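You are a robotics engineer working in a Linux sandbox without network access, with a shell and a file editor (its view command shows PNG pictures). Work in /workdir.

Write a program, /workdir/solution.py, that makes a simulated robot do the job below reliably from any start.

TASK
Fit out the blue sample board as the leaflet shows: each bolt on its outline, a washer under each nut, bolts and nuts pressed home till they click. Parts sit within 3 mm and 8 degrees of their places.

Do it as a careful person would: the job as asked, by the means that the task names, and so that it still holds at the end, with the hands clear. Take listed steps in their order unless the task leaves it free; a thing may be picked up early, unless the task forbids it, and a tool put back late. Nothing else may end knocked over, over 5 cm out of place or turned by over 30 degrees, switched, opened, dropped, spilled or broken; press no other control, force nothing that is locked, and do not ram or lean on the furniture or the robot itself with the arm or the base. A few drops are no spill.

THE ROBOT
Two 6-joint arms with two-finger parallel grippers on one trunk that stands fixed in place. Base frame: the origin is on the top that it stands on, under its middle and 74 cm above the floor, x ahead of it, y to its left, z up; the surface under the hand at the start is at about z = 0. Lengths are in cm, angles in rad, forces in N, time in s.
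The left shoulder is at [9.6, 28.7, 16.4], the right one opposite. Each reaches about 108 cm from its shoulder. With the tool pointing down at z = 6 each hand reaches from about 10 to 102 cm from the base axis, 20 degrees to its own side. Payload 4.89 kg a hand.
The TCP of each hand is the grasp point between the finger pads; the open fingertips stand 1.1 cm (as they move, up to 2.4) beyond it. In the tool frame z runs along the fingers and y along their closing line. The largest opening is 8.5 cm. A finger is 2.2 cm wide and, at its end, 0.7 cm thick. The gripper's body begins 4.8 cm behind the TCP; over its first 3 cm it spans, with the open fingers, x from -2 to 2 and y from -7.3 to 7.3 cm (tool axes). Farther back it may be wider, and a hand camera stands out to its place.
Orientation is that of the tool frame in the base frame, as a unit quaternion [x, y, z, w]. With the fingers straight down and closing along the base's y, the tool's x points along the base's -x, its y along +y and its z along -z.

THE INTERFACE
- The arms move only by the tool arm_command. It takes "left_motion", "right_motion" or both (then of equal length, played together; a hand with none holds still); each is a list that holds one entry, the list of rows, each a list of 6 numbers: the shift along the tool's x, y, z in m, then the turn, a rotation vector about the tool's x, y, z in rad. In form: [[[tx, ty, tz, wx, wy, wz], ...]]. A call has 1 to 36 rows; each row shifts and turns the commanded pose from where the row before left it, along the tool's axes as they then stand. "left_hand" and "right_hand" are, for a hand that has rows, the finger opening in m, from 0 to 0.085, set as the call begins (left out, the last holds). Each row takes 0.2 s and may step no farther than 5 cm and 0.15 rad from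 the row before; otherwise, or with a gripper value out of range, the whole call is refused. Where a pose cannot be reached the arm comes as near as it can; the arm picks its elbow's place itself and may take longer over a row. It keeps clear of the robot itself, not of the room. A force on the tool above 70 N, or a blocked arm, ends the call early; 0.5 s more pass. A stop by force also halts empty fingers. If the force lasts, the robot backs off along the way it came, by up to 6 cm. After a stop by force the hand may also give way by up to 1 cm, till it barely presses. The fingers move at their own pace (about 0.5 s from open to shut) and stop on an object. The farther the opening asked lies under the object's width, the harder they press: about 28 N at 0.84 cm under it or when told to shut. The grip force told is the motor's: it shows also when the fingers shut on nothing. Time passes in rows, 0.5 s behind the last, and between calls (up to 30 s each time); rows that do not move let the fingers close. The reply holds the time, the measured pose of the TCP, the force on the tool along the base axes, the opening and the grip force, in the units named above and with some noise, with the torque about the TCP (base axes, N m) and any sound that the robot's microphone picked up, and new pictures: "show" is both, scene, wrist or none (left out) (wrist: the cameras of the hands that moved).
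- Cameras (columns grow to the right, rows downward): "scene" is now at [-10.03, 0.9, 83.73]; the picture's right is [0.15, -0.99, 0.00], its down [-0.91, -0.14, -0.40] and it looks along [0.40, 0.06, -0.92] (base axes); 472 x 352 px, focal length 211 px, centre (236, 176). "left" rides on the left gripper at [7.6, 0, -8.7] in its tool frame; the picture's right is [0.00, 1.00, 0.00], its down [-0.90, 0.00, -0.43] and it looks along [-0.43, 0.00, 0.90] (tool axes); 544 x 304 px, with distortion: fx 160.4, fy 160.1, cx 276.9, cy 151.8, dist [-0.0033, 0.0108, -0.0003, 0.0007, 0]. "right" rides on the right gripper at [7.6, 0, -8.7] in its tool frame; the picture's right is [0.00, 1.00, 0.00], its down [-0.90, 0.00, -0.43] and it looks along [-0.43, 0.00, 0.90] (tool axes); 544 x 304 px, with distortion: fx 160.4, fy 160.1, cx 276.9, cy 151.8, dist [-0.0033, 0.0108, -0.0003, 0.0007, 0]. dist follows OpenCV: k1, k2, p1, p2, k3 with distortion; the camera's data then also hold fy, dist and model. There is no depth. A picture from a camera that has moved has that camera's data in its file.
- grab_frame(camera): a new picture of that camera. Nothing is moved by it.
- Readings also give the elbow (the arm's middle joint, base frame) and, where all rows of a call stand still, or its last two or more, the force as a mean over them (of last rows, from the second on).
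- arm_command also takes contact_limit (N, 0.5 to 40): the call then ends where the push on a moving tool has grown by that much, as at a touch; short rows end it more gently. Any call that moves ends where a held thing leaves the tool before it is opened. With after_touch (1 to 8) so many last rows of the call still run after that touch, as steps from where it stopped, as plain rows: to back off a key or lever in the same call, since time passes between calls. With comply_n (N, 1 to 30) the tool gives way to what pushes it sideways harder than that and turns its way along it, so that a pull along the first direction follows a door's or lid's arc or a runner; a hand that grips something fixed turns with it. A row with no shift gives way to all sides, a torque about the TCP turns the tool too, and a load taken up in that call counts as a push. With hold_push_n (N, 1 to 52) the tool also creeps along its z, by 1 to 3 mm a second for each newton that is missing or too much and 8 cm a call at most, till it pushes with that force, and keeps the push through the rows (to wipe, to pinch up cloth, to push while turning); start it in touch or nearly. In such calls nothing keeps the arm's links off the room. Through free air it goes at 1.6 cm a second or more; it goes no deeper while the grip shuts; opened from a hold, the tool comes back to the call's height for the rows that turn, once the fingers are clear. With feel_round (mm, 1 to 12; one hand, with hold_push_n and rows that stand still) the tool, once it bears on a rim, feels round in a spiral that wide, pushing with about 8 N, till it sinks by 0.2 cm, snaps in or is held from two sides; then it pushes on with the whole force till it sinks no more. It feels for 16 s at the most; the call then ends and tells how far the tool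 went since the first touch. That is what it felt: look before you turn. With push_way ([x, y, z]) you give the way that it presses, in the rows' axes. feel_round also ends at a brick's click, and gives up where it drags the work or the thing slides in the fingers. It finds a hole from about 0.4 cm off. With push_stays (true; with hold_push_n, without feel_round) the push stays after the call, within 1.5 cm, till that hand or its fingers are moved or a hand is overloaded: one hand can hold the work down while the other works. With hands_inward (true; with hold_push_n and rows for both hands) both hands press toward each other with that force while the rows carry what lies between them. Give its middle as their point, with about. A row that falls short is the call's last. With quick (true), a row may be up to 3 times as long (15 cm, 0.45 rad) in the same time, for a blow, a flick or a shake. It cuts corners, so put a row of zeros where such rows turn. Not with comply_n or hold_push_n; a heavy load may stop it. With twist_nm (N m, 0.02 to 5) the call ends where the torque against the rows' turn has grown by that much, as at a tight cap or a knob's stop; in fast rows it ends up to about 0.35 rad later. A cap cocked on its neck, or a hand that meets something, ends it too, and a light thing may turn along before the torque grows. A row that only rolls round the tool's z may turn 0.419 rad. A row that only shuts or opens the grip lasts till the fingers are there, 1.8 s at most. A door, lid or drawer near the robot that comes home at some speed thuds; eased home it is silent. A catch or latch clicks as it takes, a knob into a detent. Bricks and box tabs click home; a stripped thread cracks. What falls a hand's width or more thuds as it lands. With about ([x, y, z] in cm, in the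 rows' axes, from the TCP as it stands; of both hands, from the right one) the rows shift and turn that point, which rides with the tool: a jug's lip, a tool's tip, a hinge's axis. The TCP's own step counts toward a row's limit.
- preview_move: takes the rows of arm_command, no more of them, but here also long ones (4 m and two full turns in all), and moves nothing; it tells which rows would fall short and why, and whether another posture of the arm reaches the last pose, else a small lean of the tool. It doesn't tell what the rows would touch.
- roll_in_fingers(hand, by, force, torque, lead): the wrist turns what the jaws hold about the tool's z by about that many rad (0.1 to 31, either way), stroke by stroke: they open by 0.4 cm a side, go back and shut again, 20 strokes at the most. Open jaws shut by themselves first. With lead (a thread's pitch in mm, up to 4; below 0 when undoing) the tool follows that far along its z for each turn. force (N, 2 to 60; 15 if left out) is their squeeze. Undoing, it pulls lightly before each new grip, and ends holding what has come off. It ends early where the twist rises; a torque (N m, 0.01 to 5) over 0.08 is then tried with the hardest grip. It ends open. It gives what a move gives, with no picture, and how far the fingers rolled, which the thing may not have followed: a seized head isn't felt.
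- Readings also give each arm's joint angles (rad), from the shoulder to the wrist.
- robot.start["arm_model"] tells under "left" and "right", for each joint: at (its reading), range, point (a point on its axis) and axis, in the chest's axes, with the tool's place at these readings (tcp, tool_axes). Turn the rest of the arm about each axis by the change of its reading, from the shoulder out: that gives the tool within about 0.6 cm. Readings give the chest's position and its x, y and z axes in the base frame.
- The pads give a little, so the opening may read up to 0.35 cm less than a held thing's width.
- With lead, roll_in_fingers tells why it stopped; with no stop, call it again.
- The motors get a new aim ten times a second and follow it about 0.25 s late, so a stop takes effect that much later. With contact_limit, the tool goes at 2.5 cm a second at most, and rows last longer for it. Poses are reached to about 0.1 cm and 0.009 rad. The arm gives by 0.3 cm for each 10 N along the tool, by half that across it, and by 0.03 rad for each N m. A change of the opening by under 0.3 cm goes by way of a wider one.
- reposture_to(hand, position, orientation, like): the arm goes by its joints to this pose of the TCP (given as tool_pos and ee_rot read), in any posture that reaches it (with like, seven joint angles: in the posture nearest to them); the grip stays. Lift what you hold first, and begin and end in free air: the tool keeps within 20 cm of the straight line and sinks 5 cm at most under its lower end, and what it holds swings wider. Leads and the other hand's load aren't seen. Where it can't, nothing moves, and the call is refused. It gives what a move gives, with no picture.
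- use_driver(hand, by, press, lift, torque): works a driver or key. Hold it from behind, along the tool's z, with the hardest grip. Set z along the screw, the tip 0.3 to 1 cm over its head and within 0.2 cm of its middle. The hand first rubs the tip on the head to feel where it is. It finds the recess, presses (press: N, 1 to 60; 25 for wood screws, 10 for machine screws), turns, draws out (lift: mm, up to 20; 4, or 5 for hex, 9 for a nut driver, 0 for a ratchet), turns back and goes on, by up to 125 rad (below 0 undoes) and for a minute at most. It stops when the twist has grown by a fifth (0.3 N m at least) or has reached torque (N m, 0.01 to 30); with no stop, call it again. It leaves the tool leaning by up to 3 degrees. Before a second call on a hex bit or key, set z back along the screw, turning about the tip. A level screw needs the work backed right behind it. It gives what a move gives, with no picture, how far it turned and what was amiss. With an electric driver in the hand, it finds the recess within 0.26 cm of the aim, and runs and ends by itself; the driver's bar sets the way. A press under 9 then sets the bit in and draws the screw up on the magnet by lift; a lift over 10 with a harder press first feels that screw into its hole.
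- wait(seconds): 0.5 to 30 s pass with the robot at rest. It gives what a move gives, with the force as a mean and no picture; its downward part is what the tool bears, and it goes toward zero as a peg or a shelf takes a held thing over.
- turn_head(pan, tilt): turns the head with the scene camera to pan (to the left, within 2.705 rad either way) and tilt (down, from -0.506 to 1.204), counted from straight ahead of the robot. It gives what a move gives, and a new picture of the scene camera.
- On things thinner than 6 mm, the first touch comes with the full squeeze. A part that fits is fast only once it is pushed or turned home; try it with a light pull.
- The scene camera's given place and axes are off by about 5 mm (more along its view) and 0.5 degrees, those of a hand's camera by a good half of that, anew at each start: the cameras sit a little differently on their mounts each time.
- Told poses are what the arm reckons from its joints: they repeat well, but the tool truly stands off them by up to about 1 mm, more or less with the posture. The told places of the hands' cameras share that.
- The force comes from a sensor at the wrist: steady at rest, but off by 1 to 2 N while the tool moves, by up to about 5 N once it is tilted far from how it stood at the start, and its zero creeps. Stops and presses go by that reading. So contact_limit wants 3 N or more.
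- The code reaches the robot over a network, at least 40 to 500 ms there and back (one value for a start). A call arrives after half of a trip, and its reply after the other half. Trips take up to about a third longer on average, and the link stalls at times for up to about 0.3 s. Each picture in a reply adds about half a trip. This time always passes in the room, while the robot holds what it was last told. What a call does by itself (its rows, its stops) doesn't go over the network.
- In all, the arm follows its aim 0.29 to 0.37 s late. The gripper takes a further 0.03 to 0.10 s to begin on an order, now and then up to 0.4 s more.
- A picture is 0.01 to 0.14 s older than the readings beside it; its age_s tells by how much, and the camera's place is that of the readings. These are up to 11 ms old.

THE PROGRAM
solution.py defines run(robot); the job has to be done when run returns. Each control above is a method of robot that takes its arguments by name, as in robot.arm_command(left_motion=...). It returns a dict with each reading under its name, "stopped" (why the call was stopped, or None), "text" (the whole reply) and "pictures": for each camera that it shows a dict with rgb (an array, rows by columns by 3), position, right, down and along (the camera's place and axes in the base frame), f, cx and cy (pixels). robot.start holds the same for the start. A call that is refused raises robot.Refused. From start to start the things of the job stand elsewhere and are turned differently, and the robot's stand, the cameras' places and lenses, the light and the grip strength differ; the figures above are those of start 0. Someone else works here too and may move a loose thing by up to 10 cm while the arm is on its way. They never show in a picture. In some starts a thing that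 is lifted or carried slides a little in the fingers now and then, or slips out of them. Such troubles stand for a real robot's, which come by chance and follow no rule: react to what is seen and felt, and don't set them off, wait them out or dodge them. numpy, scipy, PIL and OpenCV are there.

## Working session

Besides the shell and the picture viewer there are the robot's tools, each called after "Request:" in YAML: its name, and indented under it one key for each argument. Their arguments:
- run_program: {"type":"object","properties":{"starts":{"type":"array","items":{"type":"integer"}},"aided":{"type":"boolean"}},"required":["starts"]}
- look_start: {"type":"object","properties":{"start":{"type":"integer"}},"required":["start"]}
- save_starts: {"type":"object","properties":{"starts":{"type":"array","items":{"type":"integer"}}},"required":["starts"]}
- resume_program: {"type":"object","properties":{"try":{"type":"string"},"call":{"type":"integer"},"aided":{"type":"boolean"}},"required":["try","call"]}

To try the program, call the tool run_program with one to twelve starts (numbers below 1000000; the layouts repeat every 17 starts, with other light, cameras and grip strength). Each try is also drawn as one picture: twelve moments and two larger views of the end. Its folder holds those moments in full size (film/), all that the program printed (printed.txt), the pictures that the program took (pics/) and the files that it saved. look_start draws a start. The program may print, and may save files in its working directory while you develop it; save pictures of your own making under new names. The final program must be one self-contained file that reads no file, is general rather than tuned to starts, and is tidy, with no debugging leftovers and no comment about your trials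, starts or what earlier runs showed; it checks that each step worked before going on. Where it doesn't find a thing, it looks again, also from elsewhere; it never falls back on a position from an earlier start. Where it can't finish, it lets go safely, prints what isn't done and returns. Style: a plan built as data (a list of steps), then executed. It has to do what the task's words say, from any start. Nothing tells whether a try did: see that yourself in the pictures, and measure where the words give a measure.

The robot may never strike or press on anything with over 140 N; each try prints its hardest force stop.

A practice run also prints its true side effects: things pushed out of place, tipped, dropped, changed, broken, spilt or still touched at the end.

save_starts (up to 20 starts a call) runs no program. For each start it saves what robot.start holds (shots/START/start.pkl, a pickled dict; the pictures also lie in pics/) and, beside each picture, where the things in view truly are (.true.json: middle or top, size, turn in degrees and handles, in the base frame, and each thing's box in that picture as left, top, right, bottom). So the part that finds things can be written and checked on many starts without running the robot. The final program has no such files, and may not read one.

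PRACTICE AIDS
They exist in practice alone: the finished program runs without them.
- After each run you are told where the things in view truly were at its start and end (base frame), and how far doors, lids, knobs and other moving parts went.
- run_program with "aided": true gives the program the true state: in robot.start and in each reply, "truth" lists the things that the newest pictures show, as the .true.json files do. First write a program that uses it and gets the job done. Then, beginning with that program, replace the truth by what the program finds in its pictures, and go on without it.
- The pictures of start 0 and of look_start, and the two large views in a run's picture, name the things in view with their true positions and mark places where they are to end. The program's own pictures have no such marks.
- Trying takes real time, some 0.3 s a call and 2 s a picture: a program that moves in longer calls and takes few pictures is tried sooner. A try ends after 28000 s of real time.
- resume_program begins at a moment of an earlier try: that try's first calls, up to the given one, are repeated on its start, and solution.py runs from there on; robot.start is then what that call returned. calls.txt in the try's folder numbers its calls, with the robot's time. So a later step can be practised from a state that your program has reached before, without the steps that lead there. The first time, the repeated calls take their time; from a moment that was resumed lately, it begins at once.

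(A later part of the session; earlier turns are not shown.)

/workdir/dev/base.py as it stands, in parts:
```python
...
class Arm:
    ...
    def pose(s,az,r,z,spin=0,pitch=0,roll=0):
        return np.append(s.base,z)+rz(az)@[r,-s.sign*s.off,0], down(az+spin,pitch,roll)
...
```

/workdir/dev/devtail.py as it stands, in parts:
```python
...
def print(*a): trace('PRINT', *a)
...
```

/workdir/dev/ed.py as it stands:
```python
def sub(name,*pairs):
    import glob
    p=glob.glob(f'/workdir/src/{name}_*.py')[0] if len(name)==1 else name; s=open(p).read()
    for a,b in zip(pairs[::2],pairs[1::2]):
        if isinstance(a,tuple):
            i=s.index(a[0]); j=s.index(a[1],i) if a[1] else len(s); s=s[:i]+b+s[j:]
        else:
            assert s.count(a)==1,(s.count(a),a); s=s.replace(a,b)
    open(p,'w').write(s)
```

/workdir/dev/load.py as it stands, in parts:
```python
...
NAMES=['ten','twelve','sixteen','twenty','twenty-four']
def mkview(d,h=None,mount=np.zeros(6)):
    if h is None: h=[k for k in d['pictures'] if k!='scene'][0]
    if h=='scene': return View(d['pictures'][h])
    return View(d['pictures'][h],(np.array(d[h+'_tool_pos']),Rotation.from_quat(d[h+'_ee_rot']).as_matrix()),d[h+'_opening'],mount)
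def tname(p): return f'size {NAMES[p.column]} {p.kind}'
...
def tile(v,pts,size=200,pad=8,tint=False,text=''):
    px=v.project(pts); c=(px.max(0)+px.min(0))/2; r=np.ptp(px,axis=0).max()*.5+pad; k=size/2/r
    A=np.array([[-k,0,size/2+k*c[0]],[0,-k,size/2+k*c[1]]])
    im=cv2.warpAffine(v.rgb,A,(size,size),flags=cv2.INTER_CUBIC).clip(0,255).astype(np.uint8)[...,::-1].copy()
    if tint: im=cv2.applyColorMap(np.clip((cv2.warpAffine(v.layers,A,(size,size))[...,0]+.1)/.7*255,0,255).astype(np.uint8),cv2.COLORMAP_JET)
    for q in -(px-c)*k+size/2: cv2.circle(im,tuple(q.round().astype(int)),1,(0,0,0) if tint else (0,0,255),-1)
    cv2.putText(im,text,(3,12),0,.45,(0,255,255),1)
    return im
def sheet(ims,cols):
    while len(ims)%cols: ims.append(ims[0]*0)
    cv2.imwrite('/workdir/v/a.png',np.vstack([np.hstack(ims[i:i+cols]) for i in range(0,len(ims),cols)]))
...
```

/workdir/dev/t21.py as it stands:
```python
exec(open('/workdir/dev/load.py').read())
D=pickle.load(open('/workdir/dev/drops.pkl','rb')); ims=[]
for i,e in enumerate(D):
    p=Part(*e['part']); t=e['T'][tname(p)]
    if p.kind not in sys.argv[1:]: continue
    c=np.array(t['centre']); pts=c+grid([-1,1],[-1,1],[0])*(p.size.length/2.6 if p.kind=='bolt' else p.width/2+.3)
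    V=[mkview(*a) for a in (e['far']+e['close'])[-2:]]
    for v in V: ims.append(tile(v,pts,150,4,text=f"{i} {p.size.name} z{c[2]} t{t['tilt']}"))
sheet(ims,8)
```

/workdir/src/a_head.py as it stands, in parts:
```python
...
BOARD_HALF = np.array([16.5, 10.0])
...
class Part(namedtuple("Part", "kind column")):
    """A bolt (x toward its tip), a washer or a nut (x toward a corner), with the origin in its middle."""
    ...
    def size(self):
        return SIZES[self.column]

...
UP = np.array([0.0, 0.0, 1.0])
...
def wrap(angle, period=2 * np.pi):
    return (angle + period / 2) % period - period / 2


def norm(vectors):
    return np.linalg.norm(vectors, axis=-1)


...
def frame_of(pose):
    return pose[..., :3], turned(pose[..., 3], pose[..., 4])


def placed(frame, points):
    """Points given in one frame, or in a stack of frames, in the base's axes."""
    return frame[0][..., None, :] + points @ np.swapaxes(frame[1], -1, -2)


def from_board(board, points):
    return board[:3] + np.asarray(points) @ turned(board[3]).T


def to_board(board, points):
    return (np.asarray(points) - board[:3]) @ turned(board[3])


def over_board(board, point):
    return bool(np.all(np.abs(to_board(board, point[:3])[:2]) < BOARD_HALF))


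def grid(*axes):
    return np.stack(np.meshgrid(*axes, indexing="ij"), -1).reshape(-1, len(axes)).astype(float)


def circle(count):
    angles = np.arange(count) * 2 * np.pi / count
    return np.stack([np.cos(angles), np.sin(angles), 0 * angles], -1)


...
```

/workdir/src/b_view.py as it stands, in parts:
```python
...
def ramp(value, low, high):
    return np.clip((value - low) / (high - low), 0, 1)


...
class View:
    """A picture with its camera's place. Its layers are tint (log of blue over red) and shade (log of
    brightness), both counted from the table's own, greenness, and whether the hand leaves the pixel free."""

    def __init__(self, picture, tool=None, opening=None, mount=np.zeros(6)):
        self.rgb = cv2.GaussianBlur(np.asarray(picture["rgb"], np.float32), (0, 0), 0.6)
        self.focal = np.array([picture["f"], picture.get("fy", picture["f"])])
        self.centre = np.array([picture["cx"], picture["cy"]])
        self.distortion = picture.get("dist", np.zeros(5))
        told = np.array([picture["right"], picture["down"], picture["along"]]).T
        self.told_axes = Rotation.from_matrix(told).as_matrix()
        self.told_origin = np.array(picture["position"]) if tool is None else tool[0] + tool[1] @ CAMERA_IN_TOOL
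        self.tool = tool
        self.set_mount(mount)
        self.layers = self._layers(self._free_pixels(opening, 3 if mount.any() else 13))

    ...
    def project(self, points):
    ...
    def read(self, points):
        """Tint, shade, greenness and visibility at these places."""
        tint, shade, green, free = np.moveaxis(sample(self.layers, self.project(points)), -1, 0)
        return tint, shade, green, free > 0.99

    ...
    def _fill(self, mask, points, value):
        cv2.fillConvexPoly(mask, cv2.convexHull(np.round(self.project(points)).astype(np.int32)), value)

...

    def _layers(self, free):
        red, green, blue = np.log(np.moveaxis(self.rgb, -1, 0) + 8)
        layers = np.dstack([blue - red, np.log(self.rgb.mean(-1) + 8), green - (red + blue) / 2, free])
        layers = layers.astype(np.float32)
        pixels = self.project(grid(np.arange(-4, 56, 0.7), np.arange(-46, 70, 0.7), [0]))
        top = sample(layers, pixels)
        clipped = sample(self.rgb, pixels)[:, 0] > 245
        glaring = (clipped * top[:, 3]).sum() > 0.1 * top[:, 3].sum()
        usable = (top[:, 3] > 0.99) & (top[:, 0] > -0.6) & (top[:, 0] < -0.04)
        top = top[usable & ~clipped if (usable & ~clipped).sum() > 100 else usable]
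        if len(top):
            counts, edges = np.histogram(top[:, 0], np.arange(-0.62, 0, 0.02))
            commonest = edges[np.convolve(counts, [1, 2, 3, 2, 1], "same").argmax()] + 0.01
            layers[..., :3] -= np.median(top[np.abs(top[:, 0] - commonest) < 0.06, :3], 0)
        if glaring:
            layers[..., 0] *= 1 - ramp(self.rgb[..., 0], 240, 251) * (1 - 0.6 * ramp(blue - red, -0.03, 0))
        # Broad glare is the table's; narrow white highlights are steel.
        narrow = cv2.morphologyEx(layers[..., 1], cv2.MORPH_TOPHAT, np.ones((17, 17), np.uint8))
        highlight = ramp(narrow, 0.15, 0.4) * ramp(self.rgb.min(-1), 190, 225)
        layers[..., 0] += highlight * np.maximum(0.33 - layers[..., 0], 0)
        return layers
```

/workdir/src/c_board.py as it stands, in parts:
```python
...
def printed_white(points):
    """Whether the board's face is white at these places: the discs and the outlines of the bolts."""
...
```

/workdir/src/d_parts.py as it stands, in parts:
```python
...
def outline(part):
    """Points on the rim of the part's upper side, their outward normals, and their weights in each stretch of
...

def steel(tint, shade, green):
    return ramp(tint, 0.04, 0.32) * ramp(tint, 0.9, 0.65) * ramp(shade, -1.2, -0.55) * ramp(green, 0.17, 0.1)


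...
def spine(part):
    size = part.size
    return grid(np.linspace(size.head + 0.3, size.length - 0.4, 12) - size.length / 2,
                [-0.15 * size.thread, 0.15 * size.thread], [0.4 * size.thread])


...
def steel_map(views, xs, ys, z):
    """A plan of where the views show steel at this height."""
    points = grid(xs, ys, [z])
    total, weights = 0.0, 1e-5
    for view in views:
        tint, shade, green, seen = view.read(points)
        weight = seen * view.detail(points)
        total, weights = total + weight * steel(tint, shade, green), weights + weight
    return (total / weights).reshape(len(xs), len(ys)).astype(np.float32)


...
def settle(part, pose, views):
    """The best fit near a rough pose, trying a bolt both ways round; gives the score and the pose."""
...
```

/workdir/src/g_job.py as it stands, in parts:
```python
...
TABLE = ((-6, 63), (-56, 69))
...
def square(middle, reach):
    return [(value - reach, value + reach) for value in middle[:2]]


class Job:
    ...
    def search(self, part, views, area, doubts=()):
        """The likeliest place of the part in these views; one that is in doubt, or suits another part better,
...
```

View /workdir/v/a.png

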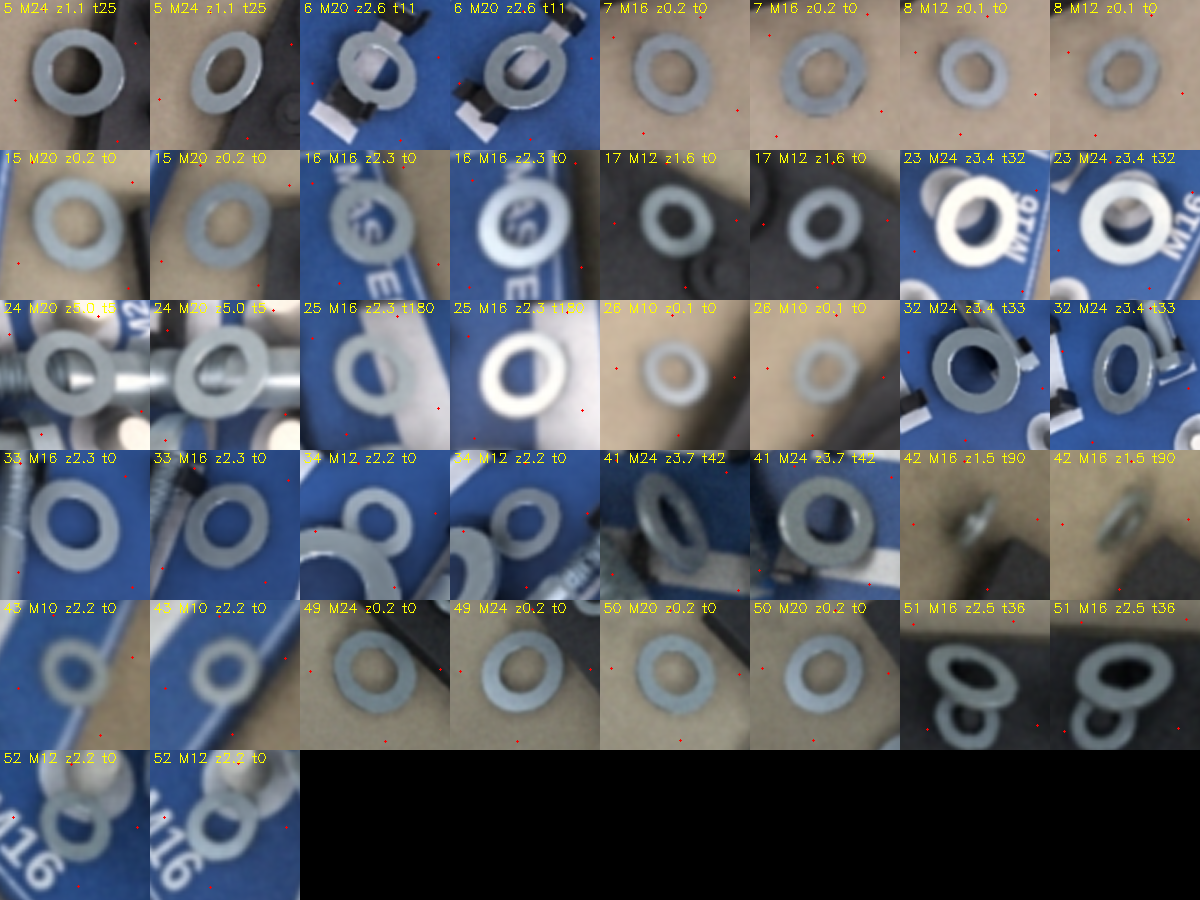

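```bash
cd /workdir && python3 dev/t21.py nut && cp v/a.png v/b.png && python3 dev/t21.py bolt
```

```text
(no output)
```

View /workdir/v/b.png

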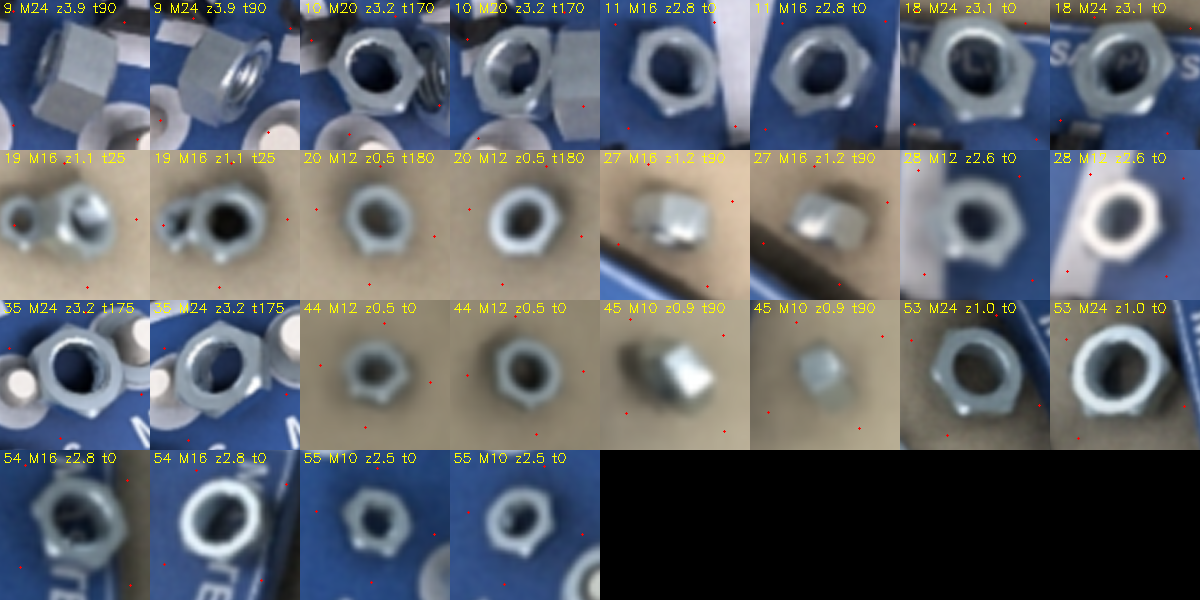

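View /workdir/v/a.png

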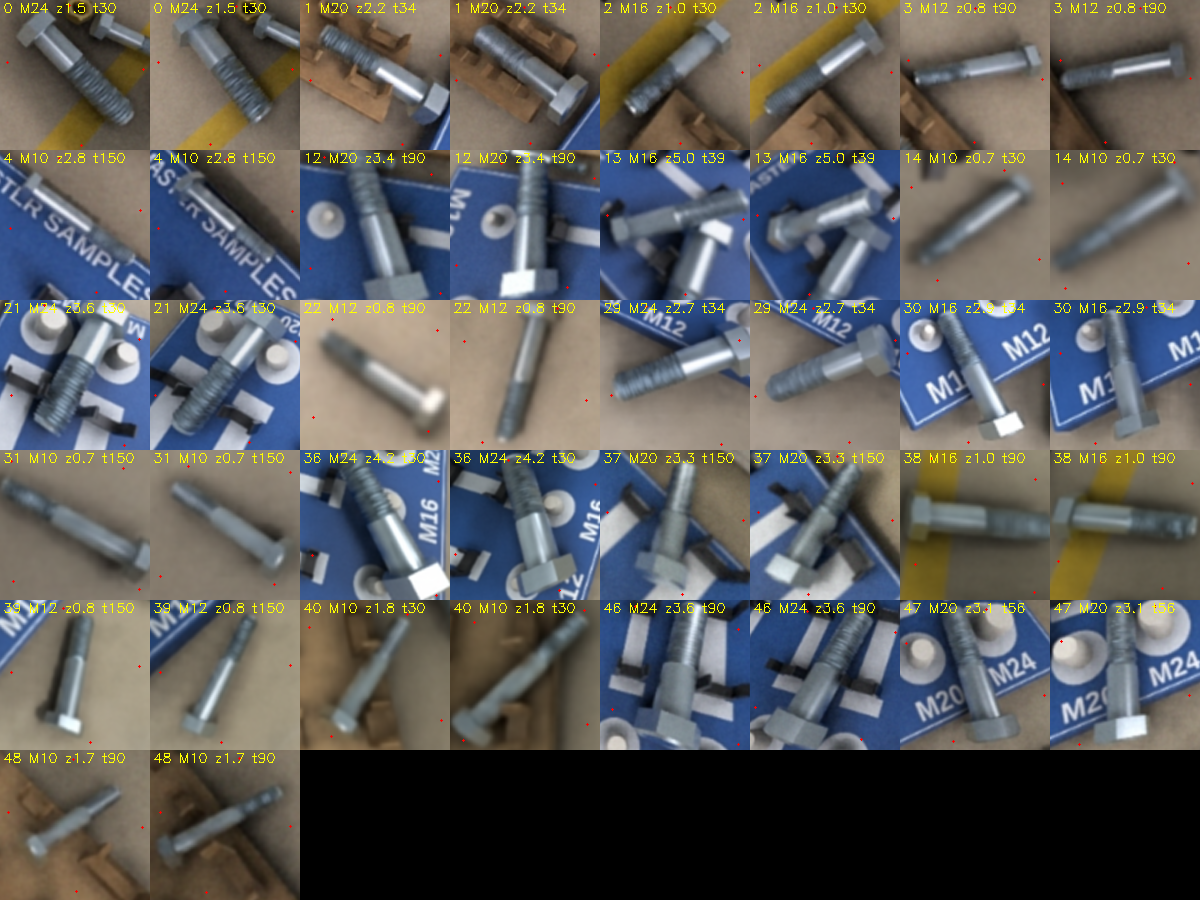

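```bash
cd /workdir && cat > dev/t22.py <<'E'
# stray search on the forced drops: kinds or indices
exec(open('/workdir/dev/load.py').read())
VERBOSE='-v' in sys.argv
D=pickle.load(open('/workdir/dev/drops.pkl','rb')); ims=[]
def fake(board,leaflet,fitted=(),strays=()):
    class R: start={f'{s}_{k}':v for s in('left','right') for k,v in dict(tool_pos=[0,0,0],ee_rot=[0,1,0,0],force=[0,0,0],opening=8).items()}
    j=Job(R); j.board,j.leaflet,j.fitted,j.strays=board,leaflet,[Part(*q) for q in fitted],{p:None for p in strays}; return j
if __name__=='__main__':
  for i,e in enumerate(D):
    p=Part(*e['part']); t=e['T'][tname(p)]; c=np.array(t['centre'])
    if p.kind not in sys.argv[1:] and str(i) not in sys.argv[1:]: continue
    j=fake(e['board'],e['leaflet'],e['fitted'],[p]); F=[mkview(*a) for a in e['far']]; C=[mkview(*a) for a in e['close']]; t0=time.time()
    def say(s):
        if s.pose is None: return 'NONE'
        err=s.pose[:3]-c; bad=norm(err[:2])>(1.2 if p.kind=='bolt' else .6)
        dy=np.degrees(wrap(s.pose[3]-np.radians(t['yaw']+90))) if p.kind=='bolt' else 0
        what=min(e['T'].values(),key=lambda o:norm(s.pose[:2]-o['centre'][:2])); what=what['name'][5:] if norm(s.pose[:2]-what['centre'][:2])<2 else np.round(to_board(e['board'],s.pose[:3]),0)
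        return f"{s.score:.2f} "+(f"BAD {what}" if bad else f"{np.round(err,1)}"+(f" p{s.pose[4]:.2f}" if abs(s.pose[4])>.1 else '')+(f' dy{dy:.0f}' if abs(dy)>8 else ''))
    a=j.search(p,F,TABLE); start=a.pose if a.pose is not None and norm(a.pose[:2]-c[:2])<2 else c
    b=j.search(p,C,square(start,2))
    print(i,p,f"z{c[2]} t{t['tilt']} B{int(over_board(e['board'],c))}|",say(a),'|',say(b),f'{time.time()-t0:.0f}s')
    if '-p' in sys.argv:
        for s,V in((a,F[:2]),(b,C)):
            for v in V:
                if s.pose is not None: ims.append(tile(v,placed(frame_of(s.pose),outline(p)[0]),150,8,text=f'{i} {s.score:.2f}'))
  if ims: sheet(ims,8)
E
python3 dev/t22.py bolt > dev/a.txt & python3 dev/t22.py washer nut > dev/b.txt; wait; cat dev/a.txt dev/b.txt | sed 's/  */ /g; s/\[ /[/g'
```

```text
0 M24 bolt z1.5 t30 B0| 0.80 [0.1 0. 0. ] | 0.74 [0. -0. 0.1] 2s
1 M20 bolt z2.2 t34 B0| 0.79 [-0. -0.2 0.2] | 0.86 [0. -0. -0.1] 2s
2 M16 bolt z1.0 t30 B0| 0.86 [-0. -0. 0.] | 0.87 [-0. -0.1 0. ] 3s
3 M12 bolt z0.8 t90 B0| 0.83 [-0. 0. 0.] dy-90 | 0.90 [-0. 0. -0.] dy-91 2s
4 M10 bolt z2.8 t150 B1| 0.55 BAD [-13. 2. -0.] | 0.63 [-0.2 -0. 0.1] dy180 2s
12 M20 bolt z3.4 t90 B1| 0.63 BAD [5. 3. 1.] | 0.55 [0. 0.1 -0.3] dy-89 2s
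13 M16 bolt z5.0 t39 B1| 0.62 BAD [-1. 2. 0.] | NONE 2s
14 M10 bolt z0.7 t30 B0| 0.78 [-0.1 -0. -0. ] | 0.79 [-0.1 -0. 0. ] 2s
21 M24 bolt z3.6 t30 B1| 0.63 BAD [-9. 8. 1.] | 0.52 [-0.2 0.1 0.3] 1s
22 M12 bolt z0.8 t90 B0| 0.74 [0.1 0.1 -0. ] dy90 | 0.77 [0.1 0. 0.1] dy90 1s
29 M24 bolt z2.7 t34 B0| 0.68 [0.1 0.1 -0.3] p0.24 dy-9 | 0.69 [0.3 -0.1 -0.3] p0.14 3s
30 M16 bolt z2.9 t34 B1| 0.75 [0.1 0. -0.2] | 0.77 [0.1 0.1 -0.2] 2s
31 M10 bolt z0.7 t150 B0| 0.82 [-0. 0.1 0. ] dy-178 | 0.82 [-0.1 0. 0. ] dy-178 1s
36 M24 bolt z4.2 t30 B1| 0.61 [0. -0.2 0.4] | 0.60 [0.1 -0.1 -0.5] p-0.25 2s
37 M20 bolt z3.3 t150 B1| 0.51 BAD [-11. -1. 1.] | 0.59 [-0.1 0.1 0.1] dy-179 2s
38 M16 bolt z1.0 t90 B0| 0.86 [-0. -0. 0.] dy90 | 0.82 [-0.1 -0.1 0.1] dy90 1s
39 M12 bolt z0.8 t150 B0| 0.85 [0.1 0.1 0. ] dy-180 | 0.85 [0.1 0. -0. ] dy-179 2s
40 M10 bolt z1.8 t30 B0| 0.88 [0.1 0. -0.2] | 0.91 [0.1 0. -0. ] 1s
46 M24 bolt z3.6 t90 B1| 0.54 [0. -0.3 0.2] dy-89 | 0.58 [0.2 -0. -0.8] dy-91 1s
47 M20 bolt z3.1 t56 B1| NONE | 0.64 [0.1 -0. 0.1] 1s
48 M10 bolt z1.7 t90 B0| 0.62 BAD [-13. 2. 0.] | 0.88 [0. -0. -0.2] p0.11 dy90 1s
5 M24 washer z1.1 t25 B0| 0.76 BAD [6. -5. 0.] | 0.57 [0.2 0.1 0.4] 1s
6 M20 washer z2.6 t11 B1| 0.79 BAD [-0. -5. -0.] | 0.80 [0.1 0. -0. ] 1s
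7 M16 washer z0.2 t0 B0| 0.80 [0. 0. -0.] | 0.75 [-0. 0. -0.1] 1s
8 M12 washer z0.1 t0 B0| 0.79 [-0. 0. 0.] | 0.75 [0. 0. 0.] 1s
9 M24 nut z3.9 t90 B1| NONE | NONE 1s
10 M20 nut z3.2 t170 B1| 0.76 [0. 0.1 -0.3] | 0.71 [0. 0.1 -0.3] 1s
11 M16 nut z2.8 t0 B1| 0.96 [0. 0.1 -0.1] | 0.89 [-0. 0. -0.1] 1s
15 M20 washer z0.2 t0 B0| 0.77 [-0. 0. -0.] | 0.74 [-0.1 -0. -0. ] 1s
16 M16 washer z2.3 t0 B1| 0.64 BAD twenty nut | 0.69 [-0.1 0. -0.1] 1s
17 M12 washer z1.6 t0 B0| 0.60 BAD sixteen nut | 0.85 [0. 0. 0.] 1s
18 M24 nut z3.1 t0 B1| 0.79 [-0. -0.1 -0.1] | 0.73 [-0. -0. -0.1] 0s
19 M16 nut z1.1 t25 B0| 0.76 BAD twelve washer | 0.61 [0.1 -0.1 -0.5] 0s
20 M12 nut z0.5 t180 B0| 0.77 BAD twelve washer | 0.82 [0.1 -0. 0. ] 1s
23 M24 washer z3.4 t32 B1| 0.59 BAD [14. -23. -2.] | NONE 1s
24 M20 washer z5.0 t5 B1| NONE | NONE 1s
25 M16 washer z2.3 t180 B1| 0.69 BAD [-6. -4. 1.] | 0.57 [-0.1 -0. 0. ] 1s
26 M10 washer z0.1 t0 B0| 0.59 BAD twelve nut | 0.67 [-0. -0. -0.] 1s
27 M16 nut z1.2 t90 B0| 0.57 BAD [-11. -5. 1.] | NONE 1s
28 M12 nut z2.6 t0 B1| 0.50 BAD [-12. -5. 1.] | 0.68 [0. -0. -0.] 1s
32 M24 washer z3.4 t33 B1| 0.75 BAD twelve washer | NONE 1s
33 M16 washer z2.3 t0 B1| 0.96 [-0. -0.1 -0.2] | 0.99 [-0. -0. -0.1] 1s
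34 M12 washer z2.2 t0 B1| 0.89 [0. -0. -0.1] | 0.88 [0. -0. -0.] 1s
35 M24 nut z3.2 t175 B1| 0.75 [-0. 0. -0.2] | 0.76 [-0. 0. -0.2] 1s
41 M24 washer z3.7 t42 B1| 0.82 BAD [26. 4. -2.] | NONE 1s
42 M16 washer z1.5 t90 B0| NONE | NONE 1s
43 M10 washer z2.2 t0 B1| 0.72 [0. 0.1 -0.1] | 0.78 [-0. 0.1 -0. ] 1s
44 M12 nut z0.5 t0 B0| 0.84 [-0. 0. 0.] | 0.88 [0. 0.1 0. ] 0s
45 M10 nut z0.9 t90 B0| 0.78 BAD ten washer | NONE 0s
49 M24 washer z0.2 t0 B0| 0.75 [-0. 0. 0.] | 0.78 [-0.1 0.1 0. ] 1s
50 M20 washer z0.2 t0 B0| 0.90 BAD [47. 13. -2.] | 0.75 [-0.1 -0. -0. ] 1s
51 M16 washer z2.5 t36 B0| 0.66 BAD twenty nut | NONE 1s
52 M12 washer z2.2 t0 B1| 0.79 BAD [-12. -5. 0.] | 0.62 [-0.1 -0.1 0. ] 1s
53 M24 nut z1.0 t0 B0| 0.78 [0. -0. -0.1] | 0.80 [-0. -0.1 -0.1] 1s
54 M16 nut z2.8 t0 B1| 0.75 [-0.1 -0. -0.1] | 0.84 [-0.1 -0. -0.1] 1s
55 M10 nut z2.5 t0 B1| 0.95 [-0. 0. -0.] | 0.99 [-0.1 0. -0. ] 1s
```

```bash
cd /workdir && cat > dev/t23.py <<'E'
exec(open('/workdir/dev/load.py').read())
D=pickle.load(open('/workdir/dev/drops.pkl','rb')); ims=[]
face=grid(np.arange(-15.5,16,.15),np.arange(-7.5,9,.15),[0]); W=np.all([printed_white(face+d*.2) for d in circle(8)],0); B=~np.any([printed_white(face+d*.4) for d in circle(8)],0)
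for i in (4,12,21,37,46,47,6,16,25,28,33,41,52,55):
    e=D[i]; p=Part(*e['part']); t=e['T'][tname(p)]; c=np.array(t['centre']); V=[mkview(*a) for a in e['close']]
    s,q=max((settle(p,np.array([*c,y,0]),V) for y in np.radians(t['yaw']+np.array([0,90]))),key=lambda f:f[0])
    pts=placed(frame_of(q),spine(p) if p.kind=='bolt' else circle(20)*(p.width+p.size.thread)/4+p.height/2*UP)
    v=V[0]; f=lambda P:(lambda r:np.percentile(np.array(r[:3])[:,r[3]],[25,50,75],axis=1).T.round(2))(v.read(P))
    fmt=lambda a:' '.join(f'{x[1]:.2f}±{(x[2]-x[0])/2:.2f}' for x in a)
    print(i,p.kind[0],'steel',fmt(f(pts)),'| white',fmt(f(from_board(e['board'],face[W]))),'| blue',fmt(f(from_board(e['board'],face[B]))))
    if i in (12,21,37,46,52,25):
        px=v.project(c).round().astype(int); x0,y0=np.clip(px[0]-100,0,344),np.clip(px[1]-60,0,184); cut=lambda a:cv2.resize(a[y0:y0+120,x0:x0+200],None,fx=1.5,fy=1.5)
        cm=lambda a,l,h:cv2.applyColorMap((ramp(a,l,h)*255).astype(np.uint8),cv2.COLORMAP_JET)
        ims+=[cut(v.rgb[...,::-1].astype(np.uint8)),cut(cm(v.layers[...,0],0,1.4)),cut(cm(v.layers[...,2],-.1,.1)),cut(cm(v.layers[...,1],-1,.6))]
sheet(ims,4)
E
python3 dev/t23.py
```

```text
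4 b steel 0.33±0.05 0.09±0.30 -0.02±0.00 | white 0.28±0.01 0.36±0.37 -0.04±0.01 | blue 1.10±0.05 -0.26±0.06 -0.06±0.01
12 b steel 0.35±0.03 -0.13±0.11 -0.02±0.01 | white 0.27±0.01 0.16±0.18 -0.04±0.01 | blue 1.13±0.07 -0.51±0.12 -0.05±0.01
21 b steel 0.40±0.07 -0.11±0.27 -0.01±0.01 | white 0.25±0.02 0.13±0.26 -0.03±0.01 | blue 0.90±0.05 -0.31±0.12 -0.07±0.01
37 b steel 0.35±0.01 -0.04±0.12 -0.02±0.00 | white 0.29±0.02 0.20±0.31 -0.05±0.01 | blue 1.07±0.12 -0.41±0.05 -0.06±0.01
46 b steel 0.36±0.01 0.07±0.08 -0.02±0.00 | white 0.29±0.01 0.30±0.20 -0.04±0.01 | blue 1.18±0.09 -0.33±0.06 -0.05±0.01
47 b steel 0.36±0.04 -0.02±0.11 -0.02±0.00 | white 0.28±0.02 0.09±0.21 -0.04±0.01 | blue 1.21±0.08 -0.49±0.09 -0.04±0.02
6 w steel 0.34±0.00 0.13±0.02 -0.01±0.01 | white 0.29±0.02 0.39±0.24 -0.04±0.01 | blue 1.17±0.06 -0.28±0.10 -0.05±0.02
16 w steel 0.34±0.01 0.08±0.01 -0.01±0.00 | white 0.27±0.04 -0.16±0.42 -0.04±0.01 | blue 0.94±0.23 -0.38±0.11 -0.06±0.02
25 w steel 0.33±0.00 0.07±0.01 -0.01±0.00 | white 0.32±0.07 -0.10±0.29 -0.03±0.01 | blue 0.91±0.07 -0.42±0.13 -0.08±0.02
28 n steel 0.36±0.01 -0.18±0.02 -0.01±0.01 | white 0.33±0.05 -0.28±0.31 -0.03±0.01 | blue 1.06±0.12 -0.59±0.20 -0.05±0.01
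33 w steel 0.35±0.01 0.18±0.05 -0.02±0.00 | white 0.29±0.04 0.06±0.49 -0.04±0.01 | blue 1.08±0.11 -0.30±0.07 -0.06±0.02
41 w steel 0.46±0.34 -0.69±0.28 -0.04±0.01 | white 0.27±0.02 -0.06±0.32 -0.04±0.01 | blue 1.11±0.11 -0.61±0.20 -0.04±0.01
52 w steel 0.35±0.01 0.00±0.01 -0.01±0.01 | white 0.27±0.02 -0.02±0.28 -0.04±0.01 | blue 1.19±0.14 -0.60±0.15 -0.03±0.01
55 n steel 0.37±0.01 0.02±0.03 -0.02±0.01 | white 0.29±0.04 -0.08±0.26 -0.04±0.01 | blue 1.17±0.12 -0.67±0.11 -0.03±0.02
```

View /workdir/v/a.png

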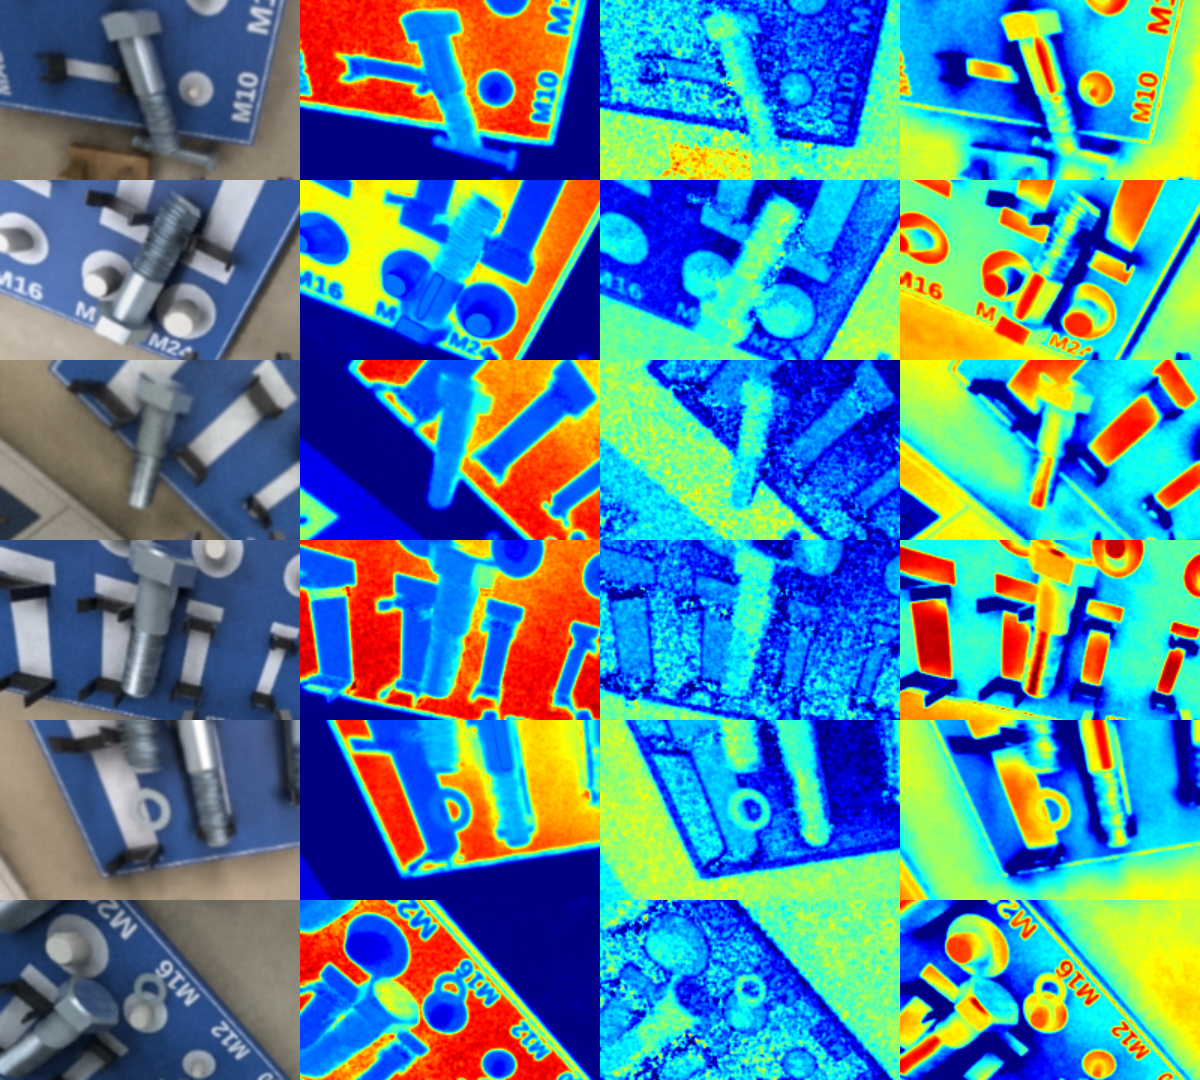

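```bash
cd /workdir && rm -rf dev/src_old && cp -r src dev/src_old && python3 - <<'E'
exec(open('dev/ed.py').read())
sub('b',
'''brightness), both counted from the table's own, greenness, and whether the hand leaves the pixel free."""

    def __init__(self, picture, tool=None, opening=None, mount=np.zeros(6)):''',
'''brightness), both counted from the table's own, how surely the pixel shows paint rather than steel, and
    whether the hand leaves it free."""

    def __init__(self, picture, tool=None, opening=None, mount=np.zeros(6), board=None):''',
"else 13))","else 13), self._board_pixels(board))",
'"""Tint, shade, greenness and visibility at these places."""\n        tint, shade, green, free =','"""Tint, shade, paint and visibility at these places."""\n        tint, shade, paint, free =',
"return tint, shade, green, free > 0.99","return tint, shade, paint, free > 0.99",
"    def _layers(self, free):",'''    def _board_pixels(self, board):
        mask = np.zeros(self.rgb.shape[:2], np.uint8)
        if board is not None:
            self._fill(mask, from_board(board, grid(*((-half, half) for half in BOARD_HALF + 0.2), [0])), 1)
        return mask

    def _layers(self, free, on_board):''',
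"        return layers\n",'''        # The next table is greener than steel; the board's print and pegs are a shade redder.
        tint, _, greenness, _ = np.moveaxis(layers, -1, 0)
        green_over_red = cv2.GaussianBlur(greenness + np.minimum(tint, 0.34) / 2, (0, 0), 0.6)
        layers[..., 2] = ramp(greenness, 0.1, 0.17) + on_board * ramp(green_over_red, PA, PB)
        return layers
PA, PB = 0.135, 0.11
''')
sub('d',
"def steel(tint, shade, green):","def steel(tint, shade, paint):","ramp(green, 0.17, 0.1)","(1 - paint)",
"tint, shade, green, seen = view.read(points)","*colour, seen = view.read(points)","steel(tint, shade, green), w","steel(*colour), w")
sub('dev/load.py',"mount=np.zeros(6)):","mount=np.zeros(6),board=None):","_opening'],mount)","_opening'],mount,board)")
sub('dev/t22.py',"F=[mkview(*a) for a in e['far']]; C=[mkview(*a) for","F=[mkview(*a,e['board']) for a in e['far']]; C=[mkview(*a,e['board']) for")
E
cat > dev/t23.py <<'E'
exec(open('/workdir/dev/load.py').read())
D=pickle.load(open('/workdir/dev/drops.pkl','rb')); ims=[]
for i in map(int,sys.argv[3:]):
    e=D[i]; p=Part(*e['part']); t=e['T'][tname(p)]; c=np.array(t['centre']); v=mkview(*e[sys.argv[1]][int(sys.argv[2])],e['board'])
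    px=v.project(c).round().astype(int); x0,y0=np.clip(px[0]-100,0,344),np.clip(px[1]-60,0,184); cut=lambda a:cv2.resize(a[y0:y0+120,x0:x0+200],None,fx=1.5,fy=1.5)
    ims+=[cut(v.rgb[...,::-1].astype(np.uint8)),cut(np.dstack([steel(*np.moveaxis(v.layers,-1,0)[:3])*255]*3).astype(np.uint8))]
sheet(ims,4)
E
python3 dev/t23.py close 1 4 12 21 37 46 47 52 25 23 41
```

```text
(no output)
```

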